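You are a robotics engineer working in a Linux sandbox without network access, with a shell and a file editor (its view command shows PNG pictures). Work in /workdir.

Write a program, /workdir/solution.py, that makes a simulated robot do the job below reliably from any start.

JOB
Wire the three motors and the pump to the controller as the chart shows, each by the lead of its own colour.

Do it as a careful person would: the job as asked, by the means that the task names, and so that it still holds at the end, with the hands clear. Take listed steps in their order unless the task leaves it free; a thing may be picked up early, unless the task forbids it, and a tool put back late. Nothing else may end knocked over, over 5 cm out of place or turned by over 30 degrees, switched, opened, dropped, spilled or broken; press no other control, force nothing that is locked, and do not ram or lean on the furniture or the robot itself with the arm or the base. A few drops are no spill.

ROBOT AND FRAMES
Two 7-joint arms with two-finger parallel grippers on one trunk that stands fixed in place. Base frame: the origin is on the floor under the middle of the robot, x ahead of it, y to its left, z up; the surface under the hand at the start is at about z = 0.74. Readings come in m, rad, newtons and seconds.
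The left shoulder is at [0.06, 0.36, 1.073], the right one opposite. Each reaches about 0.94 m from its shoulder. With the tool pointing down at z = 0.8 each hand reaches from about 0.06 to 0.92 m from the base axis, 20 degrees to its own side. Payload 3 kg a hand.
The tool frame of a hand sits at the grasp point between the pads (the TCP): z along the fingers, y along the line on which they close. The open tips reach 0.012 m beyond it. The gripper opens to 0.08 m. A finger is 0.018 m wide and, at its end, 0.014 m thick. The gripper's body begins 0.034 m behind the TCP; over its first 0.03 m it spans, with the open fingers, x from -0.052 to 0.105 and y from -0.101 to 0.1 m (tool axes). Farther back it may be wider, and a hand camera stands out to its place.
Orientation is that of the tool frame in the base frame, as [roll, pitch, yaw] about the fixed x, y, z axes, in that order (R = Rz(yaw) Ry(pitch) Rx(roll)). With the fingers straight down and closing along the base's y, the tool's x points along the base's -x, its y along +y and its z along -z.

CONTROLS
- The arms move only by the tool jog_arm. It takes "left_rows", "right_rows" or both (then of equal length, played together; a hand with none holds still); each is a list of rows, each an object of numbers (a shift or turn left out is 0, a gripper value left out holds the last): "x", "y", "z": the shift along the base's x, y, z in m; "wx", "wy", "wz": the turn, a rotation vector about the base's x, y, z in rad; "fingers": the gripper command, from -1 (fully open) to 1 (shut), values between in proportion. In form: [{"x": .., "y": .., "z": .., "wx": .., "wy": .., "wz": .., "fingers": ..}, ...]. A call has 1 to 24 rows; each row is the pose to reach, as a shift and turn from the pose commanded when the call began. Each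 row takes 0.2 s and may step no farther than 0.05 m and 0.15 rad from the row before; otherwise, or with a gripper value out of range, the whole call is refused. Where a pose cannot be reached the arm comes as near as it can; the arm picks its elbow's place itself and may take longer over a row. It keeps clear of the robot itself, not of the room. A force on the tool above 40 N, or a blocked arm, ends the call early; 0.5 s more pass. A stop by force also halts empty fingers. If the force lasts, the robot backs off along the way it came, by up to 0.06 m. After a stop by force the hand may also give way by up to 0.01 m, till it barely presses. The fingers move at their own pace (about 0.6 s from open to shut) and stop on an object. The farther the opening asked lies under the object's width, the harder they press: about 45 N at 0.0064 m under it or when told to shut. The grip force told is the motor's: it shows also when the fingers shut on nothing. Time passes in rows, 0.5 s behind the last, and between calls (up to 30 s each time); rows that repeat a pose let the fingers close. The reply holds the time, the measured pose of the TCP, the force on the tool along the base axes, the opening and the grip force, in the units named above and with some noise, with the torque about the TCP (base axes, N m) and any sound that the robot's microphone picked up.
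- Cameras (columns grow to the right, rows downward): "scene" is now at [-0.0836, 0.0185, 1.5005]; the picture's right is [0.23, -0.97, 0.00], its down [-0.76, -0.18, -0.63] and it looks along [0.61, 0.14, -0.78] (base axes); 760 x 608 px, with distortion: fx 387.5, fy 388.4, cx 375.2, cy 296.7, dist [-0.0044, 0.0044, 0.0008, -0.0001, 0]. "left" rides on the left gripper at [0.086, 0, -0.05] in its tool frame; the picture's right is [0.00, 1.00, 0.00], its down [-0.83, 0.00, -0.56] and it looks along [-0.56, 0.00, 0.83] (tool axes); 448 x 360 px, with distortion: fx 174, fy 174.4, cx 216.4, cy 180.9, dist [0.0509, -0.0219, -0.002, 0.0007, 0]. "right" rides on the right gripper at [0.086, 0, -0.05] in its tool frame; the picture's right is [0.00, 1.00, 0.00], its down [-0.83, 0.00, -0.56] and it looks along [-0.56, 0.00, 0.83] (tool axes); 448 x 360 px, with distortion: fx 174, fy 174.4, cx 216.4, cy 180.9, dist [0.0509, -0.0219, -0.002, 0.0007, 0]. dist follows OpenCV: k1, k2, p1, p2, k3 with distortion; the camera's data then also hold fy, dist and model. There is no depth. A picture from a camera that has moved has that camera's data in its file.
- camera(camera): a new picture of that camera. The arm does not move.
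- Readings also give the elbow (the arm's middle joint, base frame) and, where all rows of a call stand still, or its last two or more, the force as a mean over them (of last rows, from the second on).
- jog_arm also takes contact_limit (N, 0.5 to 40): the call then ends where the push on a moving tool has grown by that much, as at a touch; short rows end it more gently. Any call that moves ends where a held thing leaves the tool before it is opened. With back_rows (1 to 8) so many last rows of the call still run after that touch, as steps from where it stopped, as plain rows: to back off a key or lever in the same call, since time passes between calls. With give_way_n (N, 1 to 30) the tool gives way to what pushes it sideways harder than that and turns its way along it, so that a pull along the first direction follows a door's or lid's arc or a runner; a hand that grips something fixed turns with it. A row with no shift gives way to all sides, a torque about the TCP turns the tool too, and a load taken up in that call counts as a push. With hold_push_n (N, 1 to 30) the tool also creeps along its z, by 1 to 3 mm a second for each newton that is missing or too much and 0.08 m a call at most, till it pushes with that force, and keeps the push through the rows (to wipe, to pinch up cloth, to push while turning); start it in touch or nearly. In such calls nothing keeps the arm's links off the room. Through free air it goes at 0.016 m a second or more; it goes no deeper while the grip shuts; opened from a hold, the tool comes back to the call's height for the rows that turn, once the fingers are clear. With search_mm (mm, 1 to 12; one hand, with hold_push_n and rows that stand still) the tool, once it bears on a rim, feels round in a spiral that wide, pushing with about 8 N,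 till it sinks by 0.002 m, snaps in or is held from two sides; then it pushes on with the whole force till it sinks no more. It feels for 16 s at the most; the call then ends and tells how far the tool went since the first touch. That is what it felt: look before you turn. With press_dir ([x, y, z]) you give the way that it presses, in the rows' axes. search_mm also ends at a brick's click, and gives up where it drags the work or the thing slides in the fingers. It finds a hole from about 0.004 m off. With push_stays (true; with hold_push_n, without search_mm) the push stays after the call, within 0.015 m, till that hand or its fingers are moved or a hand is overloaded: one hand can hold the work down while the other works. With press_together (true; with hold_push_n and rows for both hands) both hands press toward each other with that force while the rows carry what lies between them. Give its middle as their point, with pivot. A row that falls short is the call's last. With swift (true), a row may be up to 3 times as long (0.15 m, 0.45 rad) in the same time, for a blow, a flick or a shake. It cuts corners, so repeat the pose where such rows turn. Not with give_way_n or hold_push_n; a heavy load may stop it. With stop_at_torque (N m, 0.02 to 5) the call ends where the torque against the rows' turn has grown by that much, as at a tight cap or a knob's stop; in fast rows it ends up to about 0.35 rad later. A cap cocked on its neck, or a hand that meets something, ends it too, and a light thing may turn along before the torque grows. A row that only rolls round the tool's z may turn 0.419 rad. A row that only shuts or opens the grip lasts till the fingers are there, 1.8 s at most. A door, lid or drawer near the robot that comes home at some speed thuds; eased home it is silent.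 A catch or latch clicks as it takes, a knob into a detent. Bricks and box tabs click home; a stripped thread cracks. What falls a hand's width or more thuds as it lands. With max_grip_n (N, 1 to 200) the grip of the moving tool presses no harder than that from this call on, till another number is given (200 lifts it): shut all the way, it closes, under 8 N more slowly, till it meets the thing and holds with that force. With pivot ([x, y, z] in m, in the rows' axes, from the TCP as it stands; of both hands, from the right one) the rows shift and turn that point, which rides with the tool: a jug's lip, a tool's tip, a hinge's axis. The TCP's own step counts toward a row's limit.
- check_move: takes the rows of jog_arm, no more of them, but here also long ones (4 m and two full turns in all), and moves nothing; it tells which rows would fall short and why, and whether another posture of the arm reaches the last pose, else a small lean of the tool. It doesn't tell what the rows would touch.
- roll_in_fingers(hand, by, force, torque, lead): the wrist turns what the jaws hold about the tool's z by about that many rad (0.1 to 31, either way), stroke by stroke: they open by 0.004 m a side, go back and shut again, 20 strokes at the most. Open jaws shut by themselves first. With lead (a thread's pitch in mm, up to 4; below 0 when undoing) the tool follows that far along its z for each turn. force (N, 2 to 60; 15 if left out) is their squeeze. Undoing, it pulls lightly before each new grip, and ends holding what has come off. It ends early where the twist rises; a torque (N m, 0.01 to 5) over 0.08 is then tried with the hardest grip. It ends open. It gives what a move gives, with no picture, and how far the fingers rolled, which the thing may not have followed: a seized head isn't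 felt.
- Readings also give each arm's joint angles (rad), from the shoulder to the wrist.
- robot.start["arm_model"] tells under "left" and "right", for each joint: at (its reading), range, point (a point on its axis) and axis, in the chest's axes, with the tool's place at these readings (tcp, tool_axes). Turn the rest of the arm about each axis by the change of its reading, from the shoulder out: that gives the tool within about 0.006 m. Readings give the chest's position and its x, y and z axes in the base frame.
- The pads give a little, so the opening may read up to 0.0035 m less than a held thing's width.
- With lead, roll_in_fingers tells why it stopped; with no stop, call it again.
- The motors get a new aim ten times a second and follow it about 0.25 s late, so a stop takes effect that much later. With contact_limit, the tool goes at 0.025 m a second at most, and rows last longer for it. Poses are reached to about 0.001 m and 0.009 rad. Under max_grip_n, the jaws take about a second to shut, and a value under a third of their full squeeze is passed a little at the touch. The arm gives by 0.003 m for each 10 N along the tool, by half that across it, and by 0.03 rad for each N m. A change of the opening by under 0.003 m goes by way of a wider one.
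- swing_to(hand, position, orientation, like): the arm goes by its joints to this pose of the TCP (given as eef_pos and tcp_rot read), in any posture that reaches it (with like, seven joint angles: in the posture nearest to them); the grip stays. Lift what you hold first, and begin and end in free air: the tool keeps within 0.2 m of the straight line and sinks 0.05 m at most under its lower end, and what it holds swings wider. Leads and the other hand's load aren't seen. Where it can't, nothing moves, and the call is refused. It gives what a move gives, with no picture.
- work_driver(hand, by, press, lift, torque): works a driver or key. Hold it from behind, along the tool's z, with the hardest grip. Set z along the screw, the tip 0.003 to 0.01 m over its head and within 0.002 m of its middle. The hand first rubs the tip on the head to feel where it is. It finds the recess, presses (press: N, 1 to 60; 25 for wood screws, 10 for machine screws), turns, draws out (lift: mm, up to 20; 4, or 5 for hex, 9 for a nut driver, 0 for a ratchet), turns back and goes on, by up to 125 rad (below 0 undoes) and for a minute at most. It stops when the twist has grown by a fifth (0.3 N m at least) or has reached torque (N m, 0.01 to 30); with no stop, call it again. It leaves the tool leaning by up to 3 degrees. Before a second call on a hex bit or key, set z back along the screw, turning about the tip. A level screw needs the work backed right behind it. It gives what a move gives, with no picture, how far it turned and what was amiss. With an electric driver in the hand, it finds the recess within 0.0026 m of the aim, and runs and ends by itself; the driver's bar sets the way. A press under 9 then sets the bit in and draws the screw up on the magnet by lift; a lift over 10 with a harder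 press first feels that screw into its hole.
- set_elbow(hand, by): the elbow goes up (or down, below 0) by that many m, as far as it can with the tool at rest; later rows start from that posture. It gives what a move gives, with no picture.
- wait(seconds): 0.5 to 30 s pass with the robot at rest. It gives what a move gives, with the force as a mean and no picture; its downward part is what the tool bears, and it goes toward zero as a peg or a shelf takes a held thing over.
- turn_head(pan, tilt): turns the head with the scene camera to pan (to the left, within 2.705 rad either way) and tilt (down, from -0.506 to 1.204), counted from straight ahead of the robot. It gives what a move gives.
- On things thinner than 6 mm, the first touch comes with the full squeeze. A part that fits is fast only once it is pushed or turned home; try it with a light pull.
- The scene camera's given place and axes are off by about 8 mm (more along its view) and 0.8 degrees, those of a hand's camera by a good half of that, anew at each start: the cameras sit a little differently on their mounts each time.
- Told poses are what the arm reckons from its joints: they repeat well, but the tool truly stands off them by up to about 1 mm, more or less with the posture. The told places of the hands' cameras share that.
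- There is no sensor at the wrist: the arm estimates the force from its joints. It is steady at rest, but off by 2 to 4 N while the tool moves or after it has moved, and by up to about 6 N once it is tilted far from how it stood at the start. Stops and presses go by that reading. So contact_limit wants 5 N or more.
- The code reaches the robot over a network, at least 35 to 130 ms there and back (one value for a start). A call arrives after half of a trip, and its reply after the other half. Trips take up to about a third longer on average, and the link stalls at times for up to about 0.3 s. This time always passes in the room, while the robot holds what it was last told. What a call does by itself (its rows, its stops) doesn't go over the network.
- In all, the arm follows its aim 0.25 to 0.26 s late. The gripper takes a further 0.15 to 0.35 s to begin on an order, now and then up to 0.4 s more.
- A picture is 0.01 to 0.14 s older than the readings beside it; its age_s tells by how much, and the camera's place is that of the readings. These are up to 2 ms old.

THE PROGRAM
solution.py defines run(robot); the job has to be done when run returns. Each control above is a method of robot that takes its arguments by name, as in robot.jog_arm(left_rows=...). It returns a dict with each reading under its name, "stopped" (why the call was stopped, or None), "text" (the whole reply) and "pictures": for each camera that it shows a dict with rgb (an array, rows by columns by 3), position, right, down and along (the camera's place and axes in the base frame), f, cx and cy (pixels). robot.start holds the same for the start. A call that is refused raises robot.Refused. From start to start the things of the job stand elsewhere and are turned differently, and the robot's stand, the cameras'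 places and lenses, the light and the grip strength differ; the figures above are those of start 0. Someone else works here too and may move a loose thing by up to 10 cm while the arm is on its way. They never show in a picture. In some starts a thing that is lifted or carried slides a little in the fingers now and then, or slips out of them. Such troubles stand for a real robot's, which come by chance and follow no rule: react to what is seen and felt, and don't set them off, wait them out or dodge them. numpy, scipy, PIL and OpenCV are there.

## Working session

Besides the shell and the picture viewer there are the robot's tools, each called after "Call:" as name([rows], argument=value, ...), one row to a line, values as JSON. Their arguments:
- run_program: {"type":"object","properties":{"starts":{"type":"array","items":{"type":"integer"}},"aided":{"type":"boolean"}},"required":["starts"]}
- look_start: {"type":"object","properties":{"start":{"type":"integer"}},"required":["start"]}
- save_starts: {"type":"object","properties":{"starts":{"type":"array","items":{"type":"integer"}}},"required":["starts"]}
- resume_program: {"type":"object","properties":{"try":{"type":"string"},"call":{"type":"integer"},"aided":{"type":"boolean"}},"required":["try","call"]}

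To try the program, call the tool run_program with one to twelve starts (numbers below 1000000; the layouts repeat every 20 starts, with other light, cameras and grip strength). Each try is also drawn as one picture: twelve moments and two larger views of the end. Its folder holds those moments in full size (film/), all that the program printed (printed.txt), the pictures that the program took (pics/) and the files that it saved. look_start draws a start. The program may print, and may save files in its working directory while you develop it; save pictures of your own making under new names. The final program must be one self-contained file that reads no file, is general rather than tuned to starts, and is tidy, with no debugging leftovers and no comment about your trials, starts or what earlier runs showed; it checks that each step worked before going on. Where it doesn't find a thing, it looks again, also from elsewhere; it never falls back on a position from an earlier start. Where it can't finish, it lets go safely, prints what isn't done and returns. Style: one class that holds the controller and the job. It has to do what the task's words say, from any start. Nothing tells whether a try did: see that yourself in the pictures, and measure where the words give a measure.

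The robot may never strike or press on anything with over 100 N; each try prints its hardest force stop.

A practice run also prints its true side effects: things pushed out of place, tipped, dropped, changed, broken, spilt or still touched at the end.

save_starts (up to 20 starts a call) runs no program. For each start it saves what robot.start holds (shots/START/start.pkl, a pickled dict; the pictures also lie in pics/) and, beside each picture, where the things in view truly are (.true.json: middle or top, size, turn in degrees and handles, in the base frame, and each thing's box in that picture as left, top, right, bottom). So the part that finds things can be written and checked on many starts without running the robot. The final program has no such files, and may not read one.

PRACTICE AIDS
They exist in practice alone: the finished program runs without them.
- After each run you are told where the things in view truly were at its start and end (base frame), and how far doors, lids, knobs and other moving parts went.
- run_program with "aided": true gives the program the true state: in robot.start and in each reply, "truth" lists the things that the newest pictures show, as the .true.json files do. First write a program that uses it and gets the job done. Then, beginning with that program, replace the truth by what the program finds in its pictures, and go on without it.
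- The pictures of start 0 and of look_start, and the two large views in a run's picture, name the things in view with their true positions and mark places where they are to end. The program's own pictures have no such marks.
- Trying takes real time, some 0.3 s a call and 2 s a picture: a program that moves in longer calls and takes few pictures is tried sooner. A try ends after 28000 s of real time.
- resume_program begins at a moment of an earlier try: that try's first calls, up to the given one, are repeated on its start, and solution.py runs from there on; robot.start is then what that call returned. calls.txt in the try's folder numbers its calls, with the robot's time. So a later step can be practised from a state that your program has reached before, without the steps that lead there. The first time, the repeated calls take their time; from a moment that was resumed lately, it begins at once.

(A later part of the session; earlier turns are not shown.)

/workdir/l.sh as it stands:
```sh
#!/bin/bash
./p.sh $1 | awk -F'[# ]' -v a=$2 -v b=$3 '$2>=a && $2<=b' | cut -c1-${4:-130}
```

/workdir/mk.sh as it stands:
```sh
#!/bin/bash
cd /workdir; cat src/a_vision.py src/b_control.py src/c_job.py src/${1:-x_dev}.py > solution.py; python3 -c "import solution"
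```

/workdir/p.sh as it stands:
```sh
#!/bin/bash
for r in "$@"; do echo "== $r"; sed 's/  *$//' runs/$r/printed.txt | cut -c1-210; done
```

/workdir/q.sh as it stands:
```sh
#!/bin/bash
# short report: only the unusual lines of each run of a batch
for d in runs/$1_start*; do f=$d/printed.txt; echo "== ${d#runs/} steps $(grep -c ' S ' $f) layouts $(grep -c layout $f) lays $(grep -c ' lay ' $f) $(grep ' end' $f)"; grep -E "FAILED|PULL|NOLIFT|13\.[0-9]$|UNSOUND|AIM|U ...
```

Call:
run_program(starts=[135,115,155,75], aided=true)

```text
start 135: the program ran to its end; ended at 534 s after 307 calls; force stops 0; side effects: none; picture: runs/031_start135/film.png
truly, at the start (base frame, m): red lead middle [0.5, 0.264, 0.743]; red plug middle [0.472, 0.129, 0.747], turned -173.0 degrees; red plug middle [0.519, 0.118, 0.747], turned 178.0 degrees; blue lead middle [0.566, -0.084, 0.742]; blue plug middle [0.596, 0.057, 0.747], turned -15.0 degrees; blue plug middle [0.635, 0.038, 0.747], turned -18.0 degrees; yellow lead middle [0.466, 0.324, 0.744]; yellow plug middle [0.537, 0.205, 0.749], turned -139.0 degrees; yellow plug middle [0.574, 0.223, 0.747], turned -144.0 degrees; green lead middle [0.501, -0.153, 0.743]; green plug middle [0.491, -0.01, 0.747], turned 1.0 degrees; green plug middle [0.513, -0.013, 0.747], turned 2.0 degrees
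truly, at the end (base frame, m): red lead middle [0.548, 0.268, 0.756]; red plug middle [0.668, 0.128, 0.786], turned -90.0 degrees; red plug middle [0.668, 0.4, 0.785], turned -90.0 degrees; blue lead middle [0.566, -0.084, 0.742]; blue plug middle [0.596, 0.057, 0.747], turned -15.0 degrees; blue plug middle [0.635, 0.038, 0.747], turned -18.0 degrees; yellow lead middle [0.54, 0.045, 0.759]; yellow plug middle [0.668, -0.07, 0.785], turned -90.0 degrees; yellow plug middle [0.668, 0.164, 0.785], turned -90.0 degrees; green lead middle [0.546, -0.044, 0.758]; green plug middle [0.668, 0.092, 0.785], turned -89.0 degrees; green plug middle [0.668, -0.18, 0.785], turned -91.0 degrees

start 115: the program ran to its end; ended at 511 s after 297 calls; force stops 0; side effects: none; picture: runs/031_start115/film.png
truly, at the start (base frame, m): red lead middle [0.5, 0.264, 0.743]; red plug middle [0.472, 0.129, 0.747], turned -173.0 degrees; red plug middle [0.519, 0.118, 0.747], turned 178.0 degrees; blue lead middle [0.566, -0.084, 0.742]; blue plug middle [0.596, 0.057, 0.747], turned -15.0 degrees; blue plug middle [0.635, 0.038, 0.747], turned -18.0 degrees; yellow lead middle [0.466, 0.324, 0.744]; yellow plug middle [0.537, 0.205, 0.749], turned -139.0 degrees; yellow plug middle [0.574, 0.223, 0.747], turned -144.0 degrees; green lead middle [0.501, -0.153, 0.743]; green plug middle [0.491, -0.01, 0.747], turned 1.0 degrees; green plug middle [0.513, -0.013, 0.747], turned 2.0 degrees
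truly, at the end (base frame, m): red lead middle [0.548, 0.268, 0.755]; red plug middle [0.668, 0.128, 0.785], turned -89.0 degrees; red plug middle [0.668, 0.4, 0.785], turned -90.0 degrees; blue lead middle [0.566, -0.084, 0.742]; blue plug middle [0.596, 0.057, 0.747], turned -15.0 degrees; blue plug middle [0.635, 0.038, 0.747], turned -18.0 degrees; yellow lead middle [0.54, 0.044, 0.76]; yellow plug middle [0.668, -0.07, 0.785], turned -90.0 degrees; yellow plug middle [0.668, 0.164, 0.786], turned -90.0 degrees; green lead middle [0.546, -0.044, 0.758]; green plug middle [0.668, 0.092, 0.785], turned -90.0 degrees; green plug middle [0.668, -0.18, 0.785], turned -90.0 degrees

start 155: the program ran to its end; ended at 516 s after 286 calls; force stops 0; side effects: none; picture: runs/031_start155/film.png
truly, at the start (base frame, m): red lead middle [0.5, 0.264, 0.743]; red plug middle [0.472, 0.129, 0.747], turned -173.0 degrees; red plug middle [0.519, 0.118, 0.747], turned 178.0 degrees; blue lead middle [0.566, -0.084, 0.742]; blue plug middle [0.596, 0.057, 0.747], turned -15.0 degrees; blue plug middle [0.635, 0.038, 0.747], turned -18.0 degrees; yellow lead middle [0.466, 0.324, 0.744]; yellow plug middle [0.537, 0.205, 0.749], turned -139.0 degrees; yellow plug middle [0.574, 0.223, 0.747], turned -144.0 degrees; green lead middle [0.501, -0.153, 0.743]; green plug middle [0.491, -0.01, 0.747], turned 1.0 degrees; green plug middle [0.513, -0.013, 0.747], turned 2.0 degrees; wiring chart middle [0.947, 0.058, 0.873], turned -100.0 degrees
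truly, at the end (base frame, m): red lead middle [0.548, 0.267, 0.755]; red plug middle [0.668, 0.127, 0.785], turned -88.0 degrees; red plug middle [0.668, 0.4, 0.785], turned -90.0 degrees; blue lead middle [0.566, -0.084, 0.742]; blue plug middle [0.596, 0.057, 0.747], turned -15.0 degrees; blue plug middle [0.635, 0.038, 0.747], turned -18.0 degrees; yellow lead middle [0.54, 0.045, 0.759]; yellow plug middle [0.668, -0.07, 0.785], turned -90.0 degrees; yellow plug middle [0.668, 0.164, 0.786], turned -90.0 degrees; green lead middle [0.546, -0.044, 0.757]; green plug middle [0.667, 0.092, 0.784], turned -89.0 degrees; green plug middle [0.668, -0.18, 0.785], turned -91.0 degrees

start 75: the program ran to its end; ended at 554 s after 309 calls; force stops 0; side effects: none; picture: runs/031_start75/film.png
truly, at the start (base frame, m): red lead middle [0.5, 0.264, 0.743]; red plug middle [0.472, 0.129, 0.747], turned -173.0 degrees; red plug middle [0.519, 0.118, 0.747], turned 178.0 degrees; blue lead middle [0.566, -0.084, 0.742]; blue plug middle [0.596, 0.057, 0.747], turned -15.0 degrees; blue plug middle [0.635, 0.038, 0.747], turned -18.0 degrees; yellow lead middle [0.466, 0.324, 0.744]; yellow plug middle [0.537, 0.205, 0.749], turned -139.0 degrees; yellow plug middle [0.574, 0.223, 0.747], turned -144.0 degrees; green lead middle [0.501, -0.153, 0.743]; green plug middle [0.491, -0.01, 0.747], turned 1.0 degrees; green plug middle [0.513, -0.013, 0.747], turned 2.0 degrees
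truly, at the end (base frame, m): red lead middle [0.548, 0.268, 0.756]; red plug middle [0.668, 0.128, 0.785], turned -89.0 degrees; red plug middle [0.668, 0.4, 0.785], turned -90.0 degrees; blue lead middle [0.566, -0.084, 0.742]; blue plug middle [0.596, 0.057, 0.747], turned -15.0 degrees; blue plug middle [0.635, 0.038, 0.747], turned -18.0 degrees; yellow lead middle [0.54, 0.045, 0.759]; yellow plug middle [0.668, -0.07, 0.786], turned -90.0 degrees; yellow plug middle [0.668, 0.164, 0.785], turned -90.0 degrees; green lead middle [0.546, -0.045, 0.758]; green plug middle [0.668, 0.092, 0.785], turned -89.0 degrees; green plug middle [0.668, -0.18, 0.785], turned -90.0 degrees
```

```bash
cd /workdir && ./q.sh 031 | grep -v SWING; ./l.sh 031_start135 0 400 | head -40; python3 ov.py 031_start135 031_start75:150:400
```

```text
== 031_start115 steps 9 layouts 2 lays 2 #297 end
Not done: a blue socket has no plug in it.
Not done: a blue socket has no plug in it.
== 031_start135 steps 9 layouts 2 lays 2 #307 end
Not done: a blue socket has no plug in it.
Not done: a blue socket has no plug in it.
== 031_start155 steps 9 layouts 2 lays 2 #286 end
Not done: a blue socket has no plug in it.
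Not done: a blue socket has no plug in it.
== 031_start75 steps 9 layouts 2 lays 2 #309 end
Not done: a blue socket has no plug in it.
Not done: a blue socket has no plug in it.
== 031_start135
#58 stand [0.68 0.11 0.74] -0.03 L-R [ 0.6 -1.6  0.7]
#62 S b(83,-54)74 b(45,-73)68 g(189,-121)92 g(167,-125)90 r(207,19)-84 r(161,6)-90 y(142,95)-50 y(106,112)-52
#72  grasp g L t90 ti0.00 fl11 op38 c2.0 (169,-124) 22.7
#74  lay (162,-65)
#86 S b(83,-54)72 b(45,-73)68 g(159,-66)90 g(189,-118)78 r(207,19)-84 r(161,6)-90 y(142,95)-50 y(106,112)-52
#96  grasp g R t0 ti0.18 c0.0 (160,-69) 17.3
#103   push [0.6 -1.3 0.2] f0.82[0.2 -0.0 -1.0 -1] T[-0.7 0.4 -0.1 -1] q -0.2 0.2
#108 S b(83,-53)72 b(44,-71)74 g(187,-146)66 r(160,7)-90 r(206,19)-84 y(143,95)-50 y(107,113)-52
#114  grasp g R t0 ti0.18 c0.0 (191,-151) 17.3
#127   push [1.4 0.2 -1.2] f0.60[0.0 0.0 -1.1 3] T[-0.9 -0.4 0.4 0] q 0.2 -0.5
#135 S b(45,-71)66 b(84,-53)72 r(160,7)-90 r(206,19)-82 y(143,96)-50 y(106,113)-54
#143  grasp y R t0 ti0.05 fl5 op28 c2.5 (146,98) 17.3
#147  layout (150,-6)
#164   push [0.1 -0.2 0.5] f0.70[-0.8 -0.1 1.6 2] T[-1.9 0.5 2.6 3] q -0.4 0.4
#174 S b(44,-71)66 b(83,-52)74 r(161,4)-110 r(197,7)-110 y(172,29)72
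#182  grasp r R t90 ti0.30 fl10 op38 c2.4 (162,4) 22.7
#184  lay (163,-50)
#199 S b(44,-71)72 b(83,-52)72 r(160,-51)-108 r(197,7)-110 y(173,29)68
#210  grasp r L t0 ti0.18 c0.0 (160,-47) 17.3
#213  layout (190,98) UNHOOK
#239   push [-0.2 0.5 0.2] f0.76[0.6 -0.1 0.4 0] T[-0.2 1.1 -0.5 0] q 0.7 -0.9
#248 S b(45,-72)68 b(84,-53)72 r(206,198)-76 y(173,29)68
#254  grasp r L t0 ti0.18 c0.0 (207,202) 17.3
#265   push [-0.9 0.4 0.4] f0.72[-0.8 -0.1 0.9 -2] T[-0.2 1.1 0.6 0] q 2.5 0.7
#273    ~ SWING [-2.7  0.9  2.1  2.6 -0.8  1.2  0. ] [-0.2 -0.5 -0.5  2.7 -0.3  0.9 -0.4]
#282 S b(45,-73)70 b(84,-55)70 y(174,29)66
#290  grasp y L t0 ti0.18 c0.0 (176,25) 17.3
#301   push [0.4 0.2 0.4] f0.68[-0.3 0.0 0.5 -1] T[-1.6 0.6 0.1 0] q 0.0 -0.2
#306 S b(44,-73)70 b(83,-54)74
#307 end
14
```

View /workdir/v/z.png

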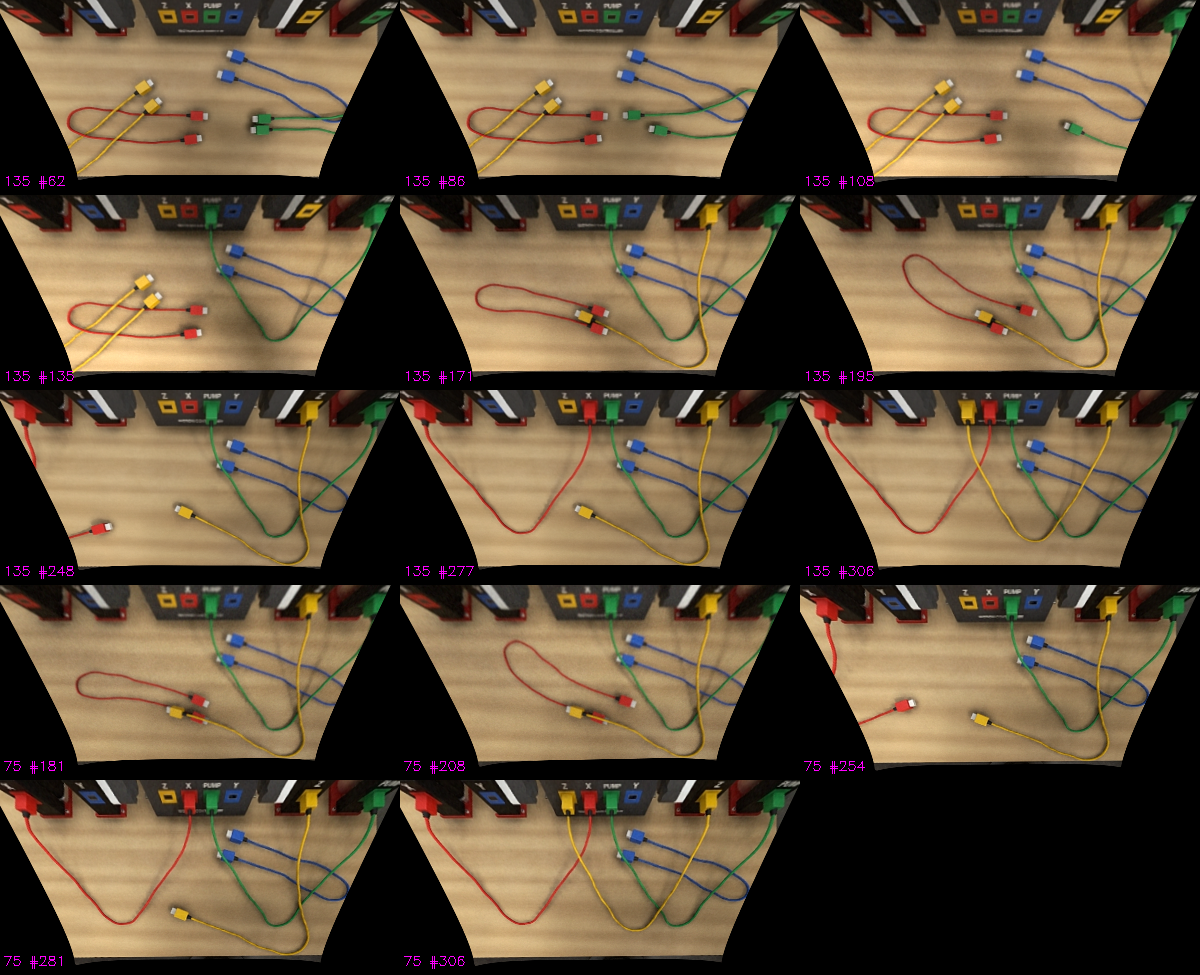

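```bash
cd /workdir && cp -r src src_031 && ./mk.sh x_dev
```

```text
(no output)
```

Call:
run_program(starts=[160,161,162,163,164,165,166,167,168,169,170,171])

```text
start 160: the program ran to its end; ended at 684 s after 404 calls; force stops 0; side effects: none; picture: runs/032_start160/film.png
truly, at the start (base frame, m): red lead middle [0.493, 0.387, 0.743]; red plug middle [0.436, 0.263, 0.747], turned 170.0 degrees; red plug middle [0.464, 0.244, 0.748], turned 154.0 degrees; blue lead middle [0.591, -0.154, 0.742]; blue plug middle [0.543, -0.019, 0.747], turned 11.0 degrees; blue plug middle [0.587, -0.011, 0.747], turned 11.0 degrees; yellow lead middle [0.548, 0.271, 0.743]; yellow plug middle [0.61, 0.141, 0.747], turned -148.0 degrees; yellow plug middle [0.645, 0.168, 0.747], turned -145.0 degrees; green lead middle [0.41, 0.005, 0.741]; green plug middle [0.465, 0.137, 0.747], turned -32.0 degrees; green plug middle [0.503, 0.114, 0.747], turned -32.0 degrees
truly, at the end (base frame, m): red lead middle [0.59, 0.24, 0.759]; red plug middle [0.668, 0.4, 0.785], turned -90.0 degrees; red plug middle [0.668, 0.128, 0.785], turned -90.0 degrees; blue lead middle [0.54, 0.175, 0.758]; blue plug middle [0.668, 0.29, 0.785], turned -90.0 degrees; blue plug middle [0.668, 0.056, 0.785], turned -90.0 degrees; yellow lead middle [0.54, 0.046, 0.757]; yellow plug middle [0.668, -0.07, 0.785], turned -90.0 degrees; yellow plug middle [0.668, 0.164, 0.785], turned -90.0 degrees; green lead middle [0.546, -0.042, 0.758]; green plug middle [0.668, 0.093, 0.785], turned -92.0 degrees; green plug middle [0.668, -0.18, 0.785], turned -91.0 degrees

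start 161: the program ran to its end; ended at 618 s after 361 calls; force stops 0; side effects: none; picture: runs/032_start161/film.png
truly, at the start (base frame, m): red lead middle [0.529, 0.239, 0.743]; red plug middle [0.438, 0.119, 0.747], turned 144.0 degrees; red plug middle [0.48, 0.115, 0.747], turned 147.0 degrees; blue lead middle [0.59, -0.251, 0.742]; blue plug middle [0.54, -0.117, 0.747], turned 11.0 degrees; blue plug middle [0.583, -0.108, 0.747], turned 11.0 degrees; yellow lead middle [0.613, 0.182, 0.742]; yellow plug middle [0.607, 0.039, 0.747], turned -176.0 degrees; yellow plug middle [0.65, 0.045, 0.747], turned -171.0 degrees; green lead middle [0.496, -0.109, 0.742]; green plug middle [0.441, 0.023, 0.747], turned 14.0 degrees; green plug middle [0.483, 0.034, 0.747], turned 14.0 degrees
truly, at the end (base frame, m): red lead middle [0.552, 0.167, 0.759]; red plug middle [0.668, 0.027, 0.785], turned -89.0 degrees; red plug middle [0.668, 0.3, 0.785], turned -90.0 degrees; blue lead middle [0.54, 0.073, 0.758]; blue plug middle [0.668, 0.19, 0.785], turned -90.0 degrees; blue plug middle [0.668, -0.044, 0.785], turned -91.0 degrees; yellow lead middle [0.54, -0.055, 0.759]; yellow plug middle [0.668, -0.17, 0.785], turned -90.0 degrees; yellow plug middle [0.668, 0.064, 0.785], turned -90.0 degrees; green lead middle [0.546, -0.143, 0.758]; green plug middle [0.668, -0.008, 0.785], turned -90.0 degrees; green plug middle [0.668, -0.28, 0.785], turned -90.0 degrees

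start 162: the program ran to its end; ended at 642 s after 342 calls; force stops 0; side effects: none; picture: runs/032_start162/film.png
truly, at the start (base frame, m): red lead middle [0.432, 0.356, 0.742]; red plug middle [0.447, 0.214, 0.747], turned -165.0 degrees; red plug middle [0.49, 0.225, 0.747], turned -165.0 degrees; blue lead middle [0.515, -0.139, 0.742]; blue plug middle [0.568, -0.006, 0.747], turned -31.0 degrees; blue plug middle [0.606, -0.029, 0.747], turned -31.0 degrees; yellow lead middle [0.624, 0.32, 0.742]; yellow plug middle [0.561, 0.198, 0.747], turned 149.0 degrees; yellow plug middle [0.598, 0.176, 0.747], turned 149.0 degrees; green lead middle [0.492, -0.051, 0.742]; green plug middle [0.534, 0.086, 0.747], turned -26.0 degrees; green plug middle [0.574, 0.067, 0.747], turned -26.0 degrees
truly, at the end (base frame, m): red lead middle [0.547, 0.216, 0.757]; red plug middle [0.668, 0.078, 0.785], turned -90.0 degrees; red plug middle [0.668, 0.35, 0.785], turned -90.0 degrees; blue lead middle [0.54, 0.125, 0.759]; blue plug middle [0.668, 0.24, 0.785], turned -90.0 degrees; blue plug middle [0.668, 0.006, 0.785], turned -90.0 degrees; yellow lead middle [0.541, -0.012, 0.758]; yellow plug middle [0.668, -0.12, 0.785], turned -90.0 degrees; yellow plug middle [0.668, 0.114, 0.785], turned -89.0 degrees; green lead middle [0.546, -0.093, 0.759]; green plug middle [0.668, 0.042, 0.785], turned -91.0 degrees; green plug middle [0.668, -0.23, 0.785], turned -91.0 degrees

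start 163: the program ran to its end; ended at 579 s after 343 calls; force stops 0; side effects: none; picture: runs/032_start163/film.png
truly, at the start (base frame, m): red lead middle [0.547, 0.168, 0.742]; red plug middle [0.565, 0.026, 0.747], turned -164.0 degrees; red plug middle [0.607, 0.038, 0.747], turned -164.0 degrees; blue lead middle [0.692, -0.201, 0.742]; blue plug middle [0.654, -0.066, 0.747], turned 6.0 degrees; blue plug middle [0.697, -0.055, 0.747], turned 0.0 degrees; yellow lead middle [0.713, 0.227, 0.742]; yellow plug middle [0.684, 0.094, 0.747], turned 164.0 degrees; yellow plug middle [0.726, 0.082, 0.747], turned 164.0 degrees; green lead middle [0.614, -0.223, 0.742]; green plug middle [0.567, -0.084, 0.747], turned 12.0 degrees; green plug middle [0.611, -0.084, 0.747], turned 2.0 degrees
truly, at the end (base frame, m): red lead middle [0.647, 0.114, 0.758]; red plug middle [0.768, -0.022, 0.785], turned -91.0 degrees; red plug middle [0.768, 0.25, 0.785], turned -89.0 degrees; blue lead middle [0.641, 0.01, 0.758]; blue plug middle [0.768, 0.14, 0.785], turned -90.0 degrees; blue plug middle [0.768, -0.095, 0.785], turned -88.0 degrees; yellow lead middle [0.657, -0.063, 0.761]; yellow plug middle [0.768, -0.22, 0.785], turned -90.0 degrees; yellow plug middle [0.767, 0.014, 0.783], turned -90.0 degrees; green lead middle [0.646, -0.194, 0.76]; green plug middle [0.768, -0.058, 0.785], turned -90.0 degrees; green plug middle [0.768, -0.33, 0.785], turned -91.0 degrees

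start 164: the program ran to its end; ended at 547 s after 302 calls; force stops 0; side effects: none; picture: runs/032_start164/film.png
truly, at the start (base frame, m): red lead middle [0.411, 0.21, 0.742]; red plug middle [0.399, 0.067, 0.747], turned -176.0 degrees; red plug middle [0.443, 0.071, 0.747], turned -176.0 degrees; blue lead middle [0.551, -0.102, 0.742]; blue plug middle [0.536, 0.041, 0.747], turned -3.0 degrees; blue plug middle [0.58, 0.038, 0.747], turned -3.0 degrees; yellow lead middle [0.578, 0.304, 0.742]; yellow plug middle [0.514, 0.183, 0.747], turned 148.0 degrees; yellow plug middle [0.552, 0.16, 0.747], turned 148.0 degrees; green lead middle [0.483, -0.168, 0.742]; green plug middle [0.419, -0.04, 0.747], turned 19.0 degrees; green plug middle [0.461, -0.026, 0.747], turned 19.0 degrees; wiring chart middle [0.943, 0.116, 0.873], turned -92.0 degrees
truly, at the end (base frame, m): red lead middle [0.497, 0.212, 0.757]; red plug middle [0.617, 0.077, 0.784], turned -87.0 degrees; red plug middle [0.618, 0.35, 0.785], turned -90.0 degrees; blue lead middle [0.497, 0.095, 0.758]; blue plug middle [0.618, 0.24, 0.785], turned -90.0 degrees; blue plug middle [0.618, 0.006, 0.785], turned -89.0 degrees; yellow lead middle [0.497, 0.017, 0.759]; yellow plug middle [0.618, -0.12, 0.785], turned -90.0 degrees; yellow plug middle [0.617, 0.114, 0.783], turned -90.0 degrees; green lead middle [0.496, -0.094, 0.76]; green plug middle [0.618, 0.042, 0.785], turned -89.0 degrees; green plug middle [0.618, -0.23, 0.785], turned -91.0 degrees

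start 165: the program ran to its end; ended at 818 s after 484 calls; force stops 0; side effects: none; picture: runs/032_start165/film.png
truly, at the start (base frame, m): red lead middle [0.575, 0.36, 0.742]; red plug middle [0.506, 0.235, 0.747], turned 160.0 degrees; red plug middle [0.547, 0.22, 0.747], turned 160.0 degrees; blue lead middle [0.653, -0.221, 0.742]; blue plug middle [0.63, -0.08, 0.747], turned 0.0 degrees; blue plug middle [0.674, -0.08, 0.747], turned 0.0 degrees; yellow lead middle [0.667, 0.263, 0.742]; yellow plug middle [0.636, 0.124, 0.747], turned 176.0 degrees; yellow plug middle [0.68, 0.121, 0.747], turned 176.0 degrees; green lead middle [0.507, -0.222, 0.742]; green plug middle [0.491, -0.08, 0.747], turned -2.0 degrees; green plug middle [0.535, -0.082, 0.747], turned -2.0 degrees
truly, at the end (base frame, m): red lead middle [0.596, 0.215, 0.76]; red plug middle [0.718, 0.078, 0.786], turned -90.0 degrees; red plug middle [0.718, 0.35, 0.785], turned -90.0 degrees; blue lead middle [0.595, 0.104, 0.755]; blue plug middle [0.718, 0.24, 0.785], turned -90.0 degrees; blue plug middle [0.718, 0.006, 0.785], turned -89.0 degrees; yellow lead middle [0.649, 0.023, 0.761]; yellow plug middle [0.718, 0.115, 0.785], turned -91.0 degrees; yellow plug middle [0.718, -0.12, 0.785], turned -90.0 degrees; green lead middle [0.598, -0.1, 0.757]; green plug middle [0.717, 0.041, 0.785], turned -87.0 degrees; green plug middle [0.718, -0.23, 0.785], turned -91.0 degrees

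start 166: the program ran to its end; ended at 562 s after 327 calls; force stops 0; side effects: none; picture: runs/032_start166/film.png
truly, at the start (base frame, m): red lead middle [0.547, 0.169, 0.742]; red plug middle [0.547, 0.026, 0.747], turned -171.0 degrees; red plug middle [0.591, 0.033, 0.747], turned -171.0 degrees; blue lead middle [0.733, -0.224, 0.742]; blue plug middle [0.679, -0.092, 0.747], turned 13.0 degrees; blue plug middle [0.722, -0.081, 0.747], turned 13.0 degrees; yellow lead middle [0.737, 0.311, 0.742]; yellow plug middle [0.69, 0.176, 0.747], turned 170.0 degrees; yellow plug middle [0.733, 0.168, 0.747], turned 170.0 degrees; green lead middle [0.579, -0.172, 0.742]; green plug middle [0.59, -0.029, 0.747], turned -13.0 degrees; green plug middle [0.633, -0.039, 0.747], turned -13.0 degrees
truly, at the end (base frame, m): red lead middle [0.646, 0.158, 0.758]; red plug middle [0.768, 0.028, 0.785], turned -90.0 degrees; red plug middle [0.768, 0.3, 0.785], turned -90.0 degrees; blue lead middle [0.64, 0.074, 0.759]; blue plug middle [0.768, 0.19, 0.785], turned -90.0 degrees; blue plug middle [0.768, -0.044, 0.785], turned -90.0 degrees; yellow lead middle [0.64, -0.045, 0.759]; yellow plug middle [0.768, -0.17, 0.785], turned -91.0 degrees; yellow plug middle [0.768, 0.064, 0.785], turned -90.0 degrees; green lead middle [0.646, -0.143, 0.759]; green plug middle [0.768, -0.008, 0.785], turned -90.0 degrees; green plug middle [0.768, -0.28, 0.785], turned -91.0 degrees

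start 167: the program ran to its end; ended at 636 s after 358 calls; force stops 0; side effects: none; picture: runs/032_start167/film.png
truly, at the start (base frame, m): red lead middle [0.563, 0.371, 0.744]; red plug middle [0.482, 0.251, 0.747], turned 155.0 degrees; red plug middle [0.522, 0.236, 0.748], turned 150.0 degrees; blue lead middle [0.533, -0.137, 0.742]; blue plug middle [0.564, 0.006, 0.747], turned -34.0 degrees; blue plug middle [0.601, -0.018, 0.747], turned -34.0 degrees; yellow lead middle [0.529, 0.237, 0.742]; yellow plug middle [0.547, 0.095, 0.747], turned -164.0 degrees; yellow plug middle [0.589, 0.107, 0.747], turned -164.0 degrees; green lead middle [0.443, -0.223, 0.742]; green plug middle [0.468, -0.082, 0.747], turned -19.0 degrees; green plug middle [0.509, -0.096, 0.747], turned -19.0 degrees
truly, at the end (base frame, m): red lead middle [0.548, 0.211, 0.758]; red plug middle [0.668, 0.078, 0.785], turned -90.0 degrees; red plug middle [0.668, 0.35, 0.785], turned -89.0 degrees; blue lead middle [0.542, 0.111, 0.758]; blue plug middle [0.668, 0.24, 0.785], turned -89.0 degrees; blue plug middle [0.668, 0.006, 0.785], turned -90.0 degrees; yellow lead middle [0.54, -0.005, 0.759]; yellow plug middle [0.668, -0.12, 0.785], turned -90.0 degrees; yellow plug middle [0.668, 0.114, 0.786], turned -90.0 degrees; green lead middle [0.547, -0.097, 0.754]; green plug middle [0.668, 0.042, 0.784], turned -90.0 degrees; green plug middle [0.668, -0.23, 0.785], turned -90.0 degrees

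start 168: the program ran to its end; ended at 663 s after 390 calls; force stops 0; side effects: none; picture: runs/032_start168/film.png
truly, at the start (base frame, m): red lead middle [0.493, 0.288, 0.743]; red plug middle [0.406, 0.175, 0.747], turned 151.0 degrees; red plug middle [0.445, 0.153, 0.747], turned 151.0 degrees; blue lead middle [0.528, -0.069, 0.742]; blue plug middle [0.557, 0.071, 0.747], turned -20.0 degrees; blue plug middle [0.598, 0.055, 0.747], turned -21.0 degrees; yellow lead middle [0.562, 0.362, 0.743]; yellow plug middle [0.557, 0.22, 0.747], turned -177.0 degrees; yellow plug middle [0.6, 0.223, 0.747], turned -173.0 degrees; green lead middle [0.436, -0.159, 0.742]; green plug middle [0.432, -0.016, 0.747], turned -7.0 degrees; green plug middle [0.476, -0.021, 0.747], turned -7.0 degrees
truly, at the end (base frame, m): red lead middle [0.569, 0.266, 0.758]; red plug middle [0.617, 0.129, 0.786], turned 89.0 degrees; red plug middle [0.618, 0.4, 0.785], turned -90.0 degrees; blue lead middle [0.491, 0.174, 0.755]; blue plug middle [0.618, 0.29, 0.785], turned -90.0 degrees; blue plug middle [0.617, 0.055, 0.784], turned -88.0 degrees; yellow lead middle [0.501, 0.016, 0.754]; yellow plug middle [0.618, -0.07, 0.785], turned -90.0 degrees; yellow plug middle [0.618, 0.164, 0.785], turned -89.0 degrees; green lead middle [0.505, -0.045, 0.756]; green plug middle [0.618, 0.092, 0.786], turned -90.0 degrees; green plug middle [0.618, -0.18, 0.785], turned -91.0 degrees

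start 169: the program ran to its end; ended at 670 s after 394 calls; force stops 0; side effects: none; picture: runs/032_start169/film.png
truly, at the start (base frame, m): red lead middle [0.464, 0.285, 0.742]; red plug middle [0.461, 0.142, 0.747], turned -173.0 degrees; red plug middle [0.505, 0.148, 0.747], turned -173.0 degrees; blue lead middle [0.647, -0.168, 0.742]; blue plug middle [0.598, -0.044, 0.747], turned 30.0 degrees; blue plug middle [0.636, -0.023, 0.747], turned 30.0 degrees; yellow lead middle [0.609, 0.305, 0.742]; yellow plug middle [0.576, 0.166, 0.747], turned 175.0 degrees; yellow plug middle [0.62, 0.162, 0.747], turned 175.0 degrees; green lead middle [0.564, -0.082, 0.742]; green plug middle [0.538, 0.04, 0.747], turned 32.0 degrees; green plug middle [0.575, 0.063, 0.747], turned 31.0 degrees
truly, at the end (base frame, m): red lead middle [0.546, 0.213, 0.76]; red plug middle [0.668, 0.078, 0.785], turned -90.0 degrees; red plug middle [0.668, 0.35, 0.785], turned -89.0 degrees; blue lead middle [0.542, 0.131, 0.757]; blue plug middle [0.667, 0.24, 0.784], turned -90.0 degrees; blue plug middle [0.668, 0.006, 0.785], turned -90.0 degrees; yellow lead middle [0.541, -0.015, 0.756]; yellow plug middle [0.668, -0.12, 0.785], turned -90.0 degrees; yellow plug middle [0.667, 0.113, 0.785], turned -87.0 degrees; green lead middle [0.569, -0.093, 0.761]; green plug middle [0.668, -0.23, 0.785], turned -91.0 degrees; green plug middle [0.668, 0.042, 0.785], turned -90.0 degrees

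start 170: the program ran to its end; ended at 939 s after 555 calls; force stops 0; side effects: none; picture: runs/032_start170/film.png
truly, at the start (base frame, m): red lead middle [0.64, 0.197, 0.743]; red plug middle [0.555, 0.077, 0.747], turned 151.0 degrees; red plug middle [0.597, 0.065, 0.747], turned 155.0 degrees; blue lead middle [0.741, -0.228, 0.742]; blue plug middle [0.684, -0.107, 0.747], turned 32.0 degrees; blue plug middle [0.721, -0.083, 0.747], turned 32.0 degrees; yellow lead middle [0.698, 0.137, 0.743]; yellow plug middle [0.662, 0.0, 0.747], turned 173.0 degrees; yellow plug middle [0.705, -0.007, 0.747], turned 173.0 degrees; green lead middle [0.601, -0.214, 0.742]; green plug middle [0.581, -0.073, 0.747], turned -1.0 degrees; green plug middle [0.625, -0.073, 0.747], turned -1.0 degrees
truly, at the end (base frame, m): red lead middle [0.676, 0.111, 0.762]; red plug middle [0.768, 0.3, 0.785], turned 90.0 degrees; red plug middle [0.765, 0.028, 0.784], turned -88.0 degrees; blue lead middle [0.641, 0.085, 0.759]; blue plug middle [0.768, 0.19, 0.785], turned -90.0 degrees; blue plug middle [0.768, -0.044, 0.785], turned -90.0 degrees; yellow lead middle [0.642, -0.058, 0.753]; yellow plug middle [0.768, -0.17, 0.785], turned -90.0 degrees; yellow plug middle [0.767, 0.063, 0.784], turned -88.0 degrees; green lead middle [0.684, -0.093, 0.763]; green plug middle [0.768, -0.008, 0.785], turned 89.0 degrees; green plug middle [0.768, -0.28, 0.785], turned -91.0 degrees

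start 171: the program ran to its end; ended at 695 s after 387 calls; force stops 0; side effects: none; picture: runs/032_start171/film.png
truly, at the start (base frame, m): red lead middle [0.368, 0.267, 0.742]; red plug middle [0.36, 0.124, 0.747], turned -174.0 degrees; red plug middle [0.404, 0.129, 0.747], turned -174.0 degrees; blue lead middle [0.419, -0.137, 0.742]; blue plug middle [0.457, 0.001, 0.747], turned -24.0 degrees; blue plug middle [0.497, -0.017, 0.747], turned -24.0 degrees; yellow lead middle [0.432, 0.352, 0.742]; yellow plug middle [0.474, 0.215, 0.747], turned -154.0 degrees; yellow plug middle [0.513, 0.234, 0.747], turned -154.0 degrees; green lead middle [0.471, -0.07, 0.747]; green plug middle [0.451, 0.069, 0.747], turned -4.0 degrees; green plug middle [0.495, 0.065, 0.747], turned -4.0 degrees
truly, at the end (base frame, m): red lead middle [0.447, 0.263, 0.758]; red plug middle [0.568, 0.128, 0.785], turned -90.0 degrees; red plug middle [0.568, 0.399, 0.785], turned -89.0 degrees; blue lead middle [0.44, 0.175, 0.76]; blue plug middle [0.568, 0.29, 0.785], turned -90.0 degrees; blue plug middle [0.568, 0.056, 0.785], turned -90.0 degrees; yellow lead middle [0.44, 0.047, 0.757]; yellow plug middle [0.568, -0.07, 0.785], turned -90.0 degrees; yellow plug middle [0.567, 0.164, 0.784], turned -89.0 degrees; green lead middle [0.472, -0.04, 0.76]; green plug middle [0.568, -0.18, 0.785], turned -91.0 degrees; green plug middle [0.568, 0.092, 0.785], turned -90.0 degrees
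```

```bash
cd /workdir; ./q.sh 032 | grep -v SWING; ./l.sh 032_start170 50 600 150; python3 ov.py 032_start170
```

```text
== 032_start160 steps 11 layouts 3 lays 2 #404 end
#234 S b(91,-121)104 b(135,-129)102 y(187,56)52 MISSING
#274 S b(93,-121)102 b(137,-130)102 MISSING
#274  PULL red
#274  PULL False (150,-90)
#274  UNPLUG red
#278    ~ None ['heard: pop'] (32,289,53)
== 032_start161 steps 11 layouts 2 lays 3 #361 end
#175    ~ the held thing left the tool; the commanded pose is now the   (139,-134,72)
#318   UNSOUND f0.83[-3.1 -0.1 3.0 -2] (160,1,72)
== 032_start162 steps 10 layouts 3 lays 2 #342 end
#291   UNSOUND f0.83[-1.8 -0.4 3.5 -3] (159,-8,72)
== 032_start163 steps 10 layouts 1 lays 1 #343 end
#274  NOLIFT 3
#287  PULL yellow
#297  PULL True (204,158)
== 032_start164 steps 11 layouts 1 lays 2 #302 end
#242  NOLIFT 3
#257  PULL yellow
#263  PULL True (176,33)
== 032_start165 steps 13 layouts 3 lays 2 #484 end
#272  AIM not seen y(184,-2)-104/0.89
#306  AIM not seen y(184,5)-92/0.90
#329  PULL yellow
#336  grasp y L t0 s-0.35 ti0.00 op29 c0.3 (218,-8) FAILED 0.0
#336  PULL False (218,-8)
#336  UNPLUG yellow
#346    ~ None ['heard: pop'] (31,-179,54)
== 032_start166 steps 11 layouts 1 lays 2 #327 end
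#180  NOLIFT 3
#193  PULL yellow
#203  PULL True (169,99)
== 032_start167 steps 10 layouts 3 lays 1 #358 end
#258    ~ touch  (132,39,26)
#260  grasp y R t0 ti0.05 fl5 c1.7 (133,39) FAILED -1.0
#314   UNSOUND f0.83[-2.3 -0.1 2.9 -3] (199,-0,72)
== 032_start168 steps 12 layouts 2 lays 4 #390 end
#329   UNSOUND f0.53[14.7 0.9 3.5 4] (94,-83,88)
#351    ~ the held thing left the tool; the commanded pose is now the   (169,-93,72)
== 032_start169 steps 14 layouts 2 lays 4 #394 end
#69    ~ touch  (102,-1,26)
#73  grasp g R t0 s0.30 ti0.05 op24 c3.7 (102,-1) FAILED -1.0
#86    ~ touch  (102,-1,27)
#90  grasp g R t0 s0.30 ti0.05 op24 c6.6 (103,-1) FAILED -1.0
#351   UNSOUND f0.79[-3.9 0.2 4.9 -4] (151,-2,72)
== 032_start170 steps 16 layouts 3 lays 5 #555 end
#87    ~ touch  (118,-4,25)
#89  grasp y R t0 s0.30 ti0.18 op24 c2.7 (117,-4) FAILED -1.0
#157 S b(96,-116)122 b(58,-92)124 g(198,-81)92 g(155,-82)92 y(221,-102)108 MISSING
#196 S b(58,-92)124 b(96,-116)124 g(198,-81)92 g(154,-83)90 y(231,-35)104 MISSING
#246 S b(96,-115)126 b(58,-92)124 g(197,-81)92 g(153,-83)90 MISSING
#246  PULL red
#246  PULL False (150,-90)
#246  UNPLUG red
#253    ~ None ['heard: pop'] (33,290,53)
#334    ~ None ['heard: pop'] (80,-326,81)
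== 032_start171 steps 12 layouts 2 lays 1 #387 end
#179    ~ None ['heard: pop'] (125,-114,17)
#181  grasp b L t0 ti0.18 c5.1 e-50 (125,-115) FAILED 1.9
#214  grasp b R t0 ti0.18 op23 c0.0 (18,-289) FAILED 0.0
#220  PULL green
#228  PULL True (164,-168)
#56 stand [0.78 0.01 0.74] -0.06 L-R [ 0.2  0.  -1. ]
#60 S b(95,-116)124 b(58,-93)124 g(154,-83)90 g(198,-82)90 r(182,55)-118 r(225,68)-122 y(118,-10)-96 y(75,-16)-94
#66  grasp r L t0 ti0.18 c0.0 (180,60) 17.4
#74   push [0.6 0.0 0.3] f0.78[-0.1 -0.3 -1.1 -5] q -0.4 0.4
#80 S b(95,-116)124 b(58,-93)124 g(154,-83)90 g(198,-82)90 r(217,81)-122 y(117,-9)-96 y(74,-13)-92
#87    ~ touch  (118,-4,25)
#89  grasp y R t0 s0.30 ti0.18 op24 c2.7 (117,-4) FAILED -1.0
#92 S b(96,-117)122 b(58,-94)124 g(155,-84)90 g(199,-83)90 r(218,81)-124 y(74,-14)-90 y(118,-9)-92
#99  grasp y R t90 ti0.00 fl11 op38 c2.0 (118,-9) 22.9
#100  lay (163,-7)
#107 S b(96,-117)122 b(58,-94)124 g(199,-82)90 g(155,-83)90 r(218,81)-124 y(162,-7)-108 y(74,-14)-90
#113  grasp y R t180 ti-0.30 c0.8 (161,-1) 17.6
#115  layout (150,54) UNHOOK
#130   push [2.1 1.6 0.8] f0.90[0.6 0.1 1.8 -0] q 0.1 -0.4
#157 S b(96,-116)122 b(58,-92)124 g(198,-81)92 g(155,-82)92 y(221,-102)108 MISSING
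#164  grasp y R t90 ti0.00 fl11 op38 c2.0 (221,-103) 22.9
#165  lay (230,-36)
#196 S b(58,-92)124 b(96,-116)124 g(198,-81)92 g(154,-83)90 y(231,-35)104 MISSING
#203  grasp y R t0 ti0.30 c0.8 (230,-41) 17.4
#214   push [-0.4 0.5 -3.7] f0.55[-0.2 0.0 -1.7 8] q -0.5 0.4
#246 S b(96,-115)126 b(58,-92)124 g(197,-81)92 g(153,-83)90 MISSING
#246  PULL red
#246  PULL False (150,-90)
#246  UNPLUG red
#252  grasp r L t0 ti0.18 op23 c0.0 (18,290) 17.4
#253    ~ None ['heard: pop'] (33,290,53)
#256  layout (150,210)
#268   push [-0.3 -0.2 0.3] f0.83[-0.1 -0.1 0.2 1] q -0.5 0.5
#285 I . y1.17 . . r1.16 y1.15 . . latched 3
#296 S b(57,-92)122 b(95,-115)122 g(155,-83)90 g(197,-81)90 r(184,162)84
#307  grasp r L t0 ti0.18 c0.0 (185,157) 17.2
#316   push [0.5 0.1 -0.1] f0.77[-0.5 -0.3 -0.9 -4] q -0.1 0.2
#323 S b(95,-116)124 b(58,-93)124 g(188,-61)84 g(150,25)98
#331  grasp g R t0 s-0.17 ti0.18 fl5 c4.1 (152,23) 17.4
#334    ~ None ['heard: pop'] (80,-326,81)
#340   push [0.8 1.6 1.6] f0.69[3.7 -0.2 0.6 -2] q -0.8 0.9
#357    ~ SWING [ 1.9  0.6 -2.5  2.7  0.4  1.  -0.9] [-0.2 -0.5 -0.5  2.7 -0.3  0.9 -0.4]
#368 I g1.46 y1.31 . . r0.91 y1.15 . r0.00 latched 4
#375  grasp g L t0 ti0.18 op23 c0.0 (18,290) FAILED 0.0
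#378 S b(95,-116)124 b(56,-111)134 g(205,-88)136 r(184,-13)94
#386  grasp g R t0 ti0.18 fl5 c2.4 (205,-90) 13.4
#387  lay (165,62)
#395 S b(95,-117)124 b(55,-113)136 g(173,76)52 r(183,17)96
#402  grasp g R t0 ti0.18 c0.0 (175,73) 17.6
#406   UNSOUND f0.84[-2.8 -0.1 3.5 -17] (175,73,70)
#406  lay (139,49)
#414 S b(95,-117)126 b(55,-112)132 g(135,51)36 r(186,18)94
#423  grasp g R t180 ti-0.45 c1.6 (142,46) 17.6
#430   push [1.1 1.2 0.9] f0.81[2.0 0.4 3.2 2] q -0.3 -0.1
#438 S b(95,-117)126 b(54,-112)132 r(184,24)104
#447  grasp r L t180 ti-0.30 c0.8 (182,17) 17.4
#454   push [1.1 -0.0 -0.8] f0.91[0.5 0.1 -1.3 -1] q 0.2 -0.4
#460 S b(54,-108)136 b(110,-76)114
#468  grasp b L t90 ti0.00 fl11 op38 c3.7 (110,-75) 23.1
#469  lay (163,-80)
#479 S b(164,-81)128 b(45,-77)118
#487  grasp b L t180 ti-0.30 c1.2 (160,-85) 17.4
#491  layout (190,26)
#505   push [0.4 0.1 -0.6] f0.87[-0.1 0.1 -0.8 3] q 0.1 -0.5
#515 S b(217,102)-58
#523  grasp b R t0 ti0.18 c0.0 (221,107) 17.6
#536   push [0.0 1.0 0.8] f0.74[0.6 -0.3 0.9 -1] q -0.4 0.4
#554 I g1.47 y1.11 b1.49 g1.50 r0.87 y1.18 b1.38 r1.13 latched 8
#555 end
16
```

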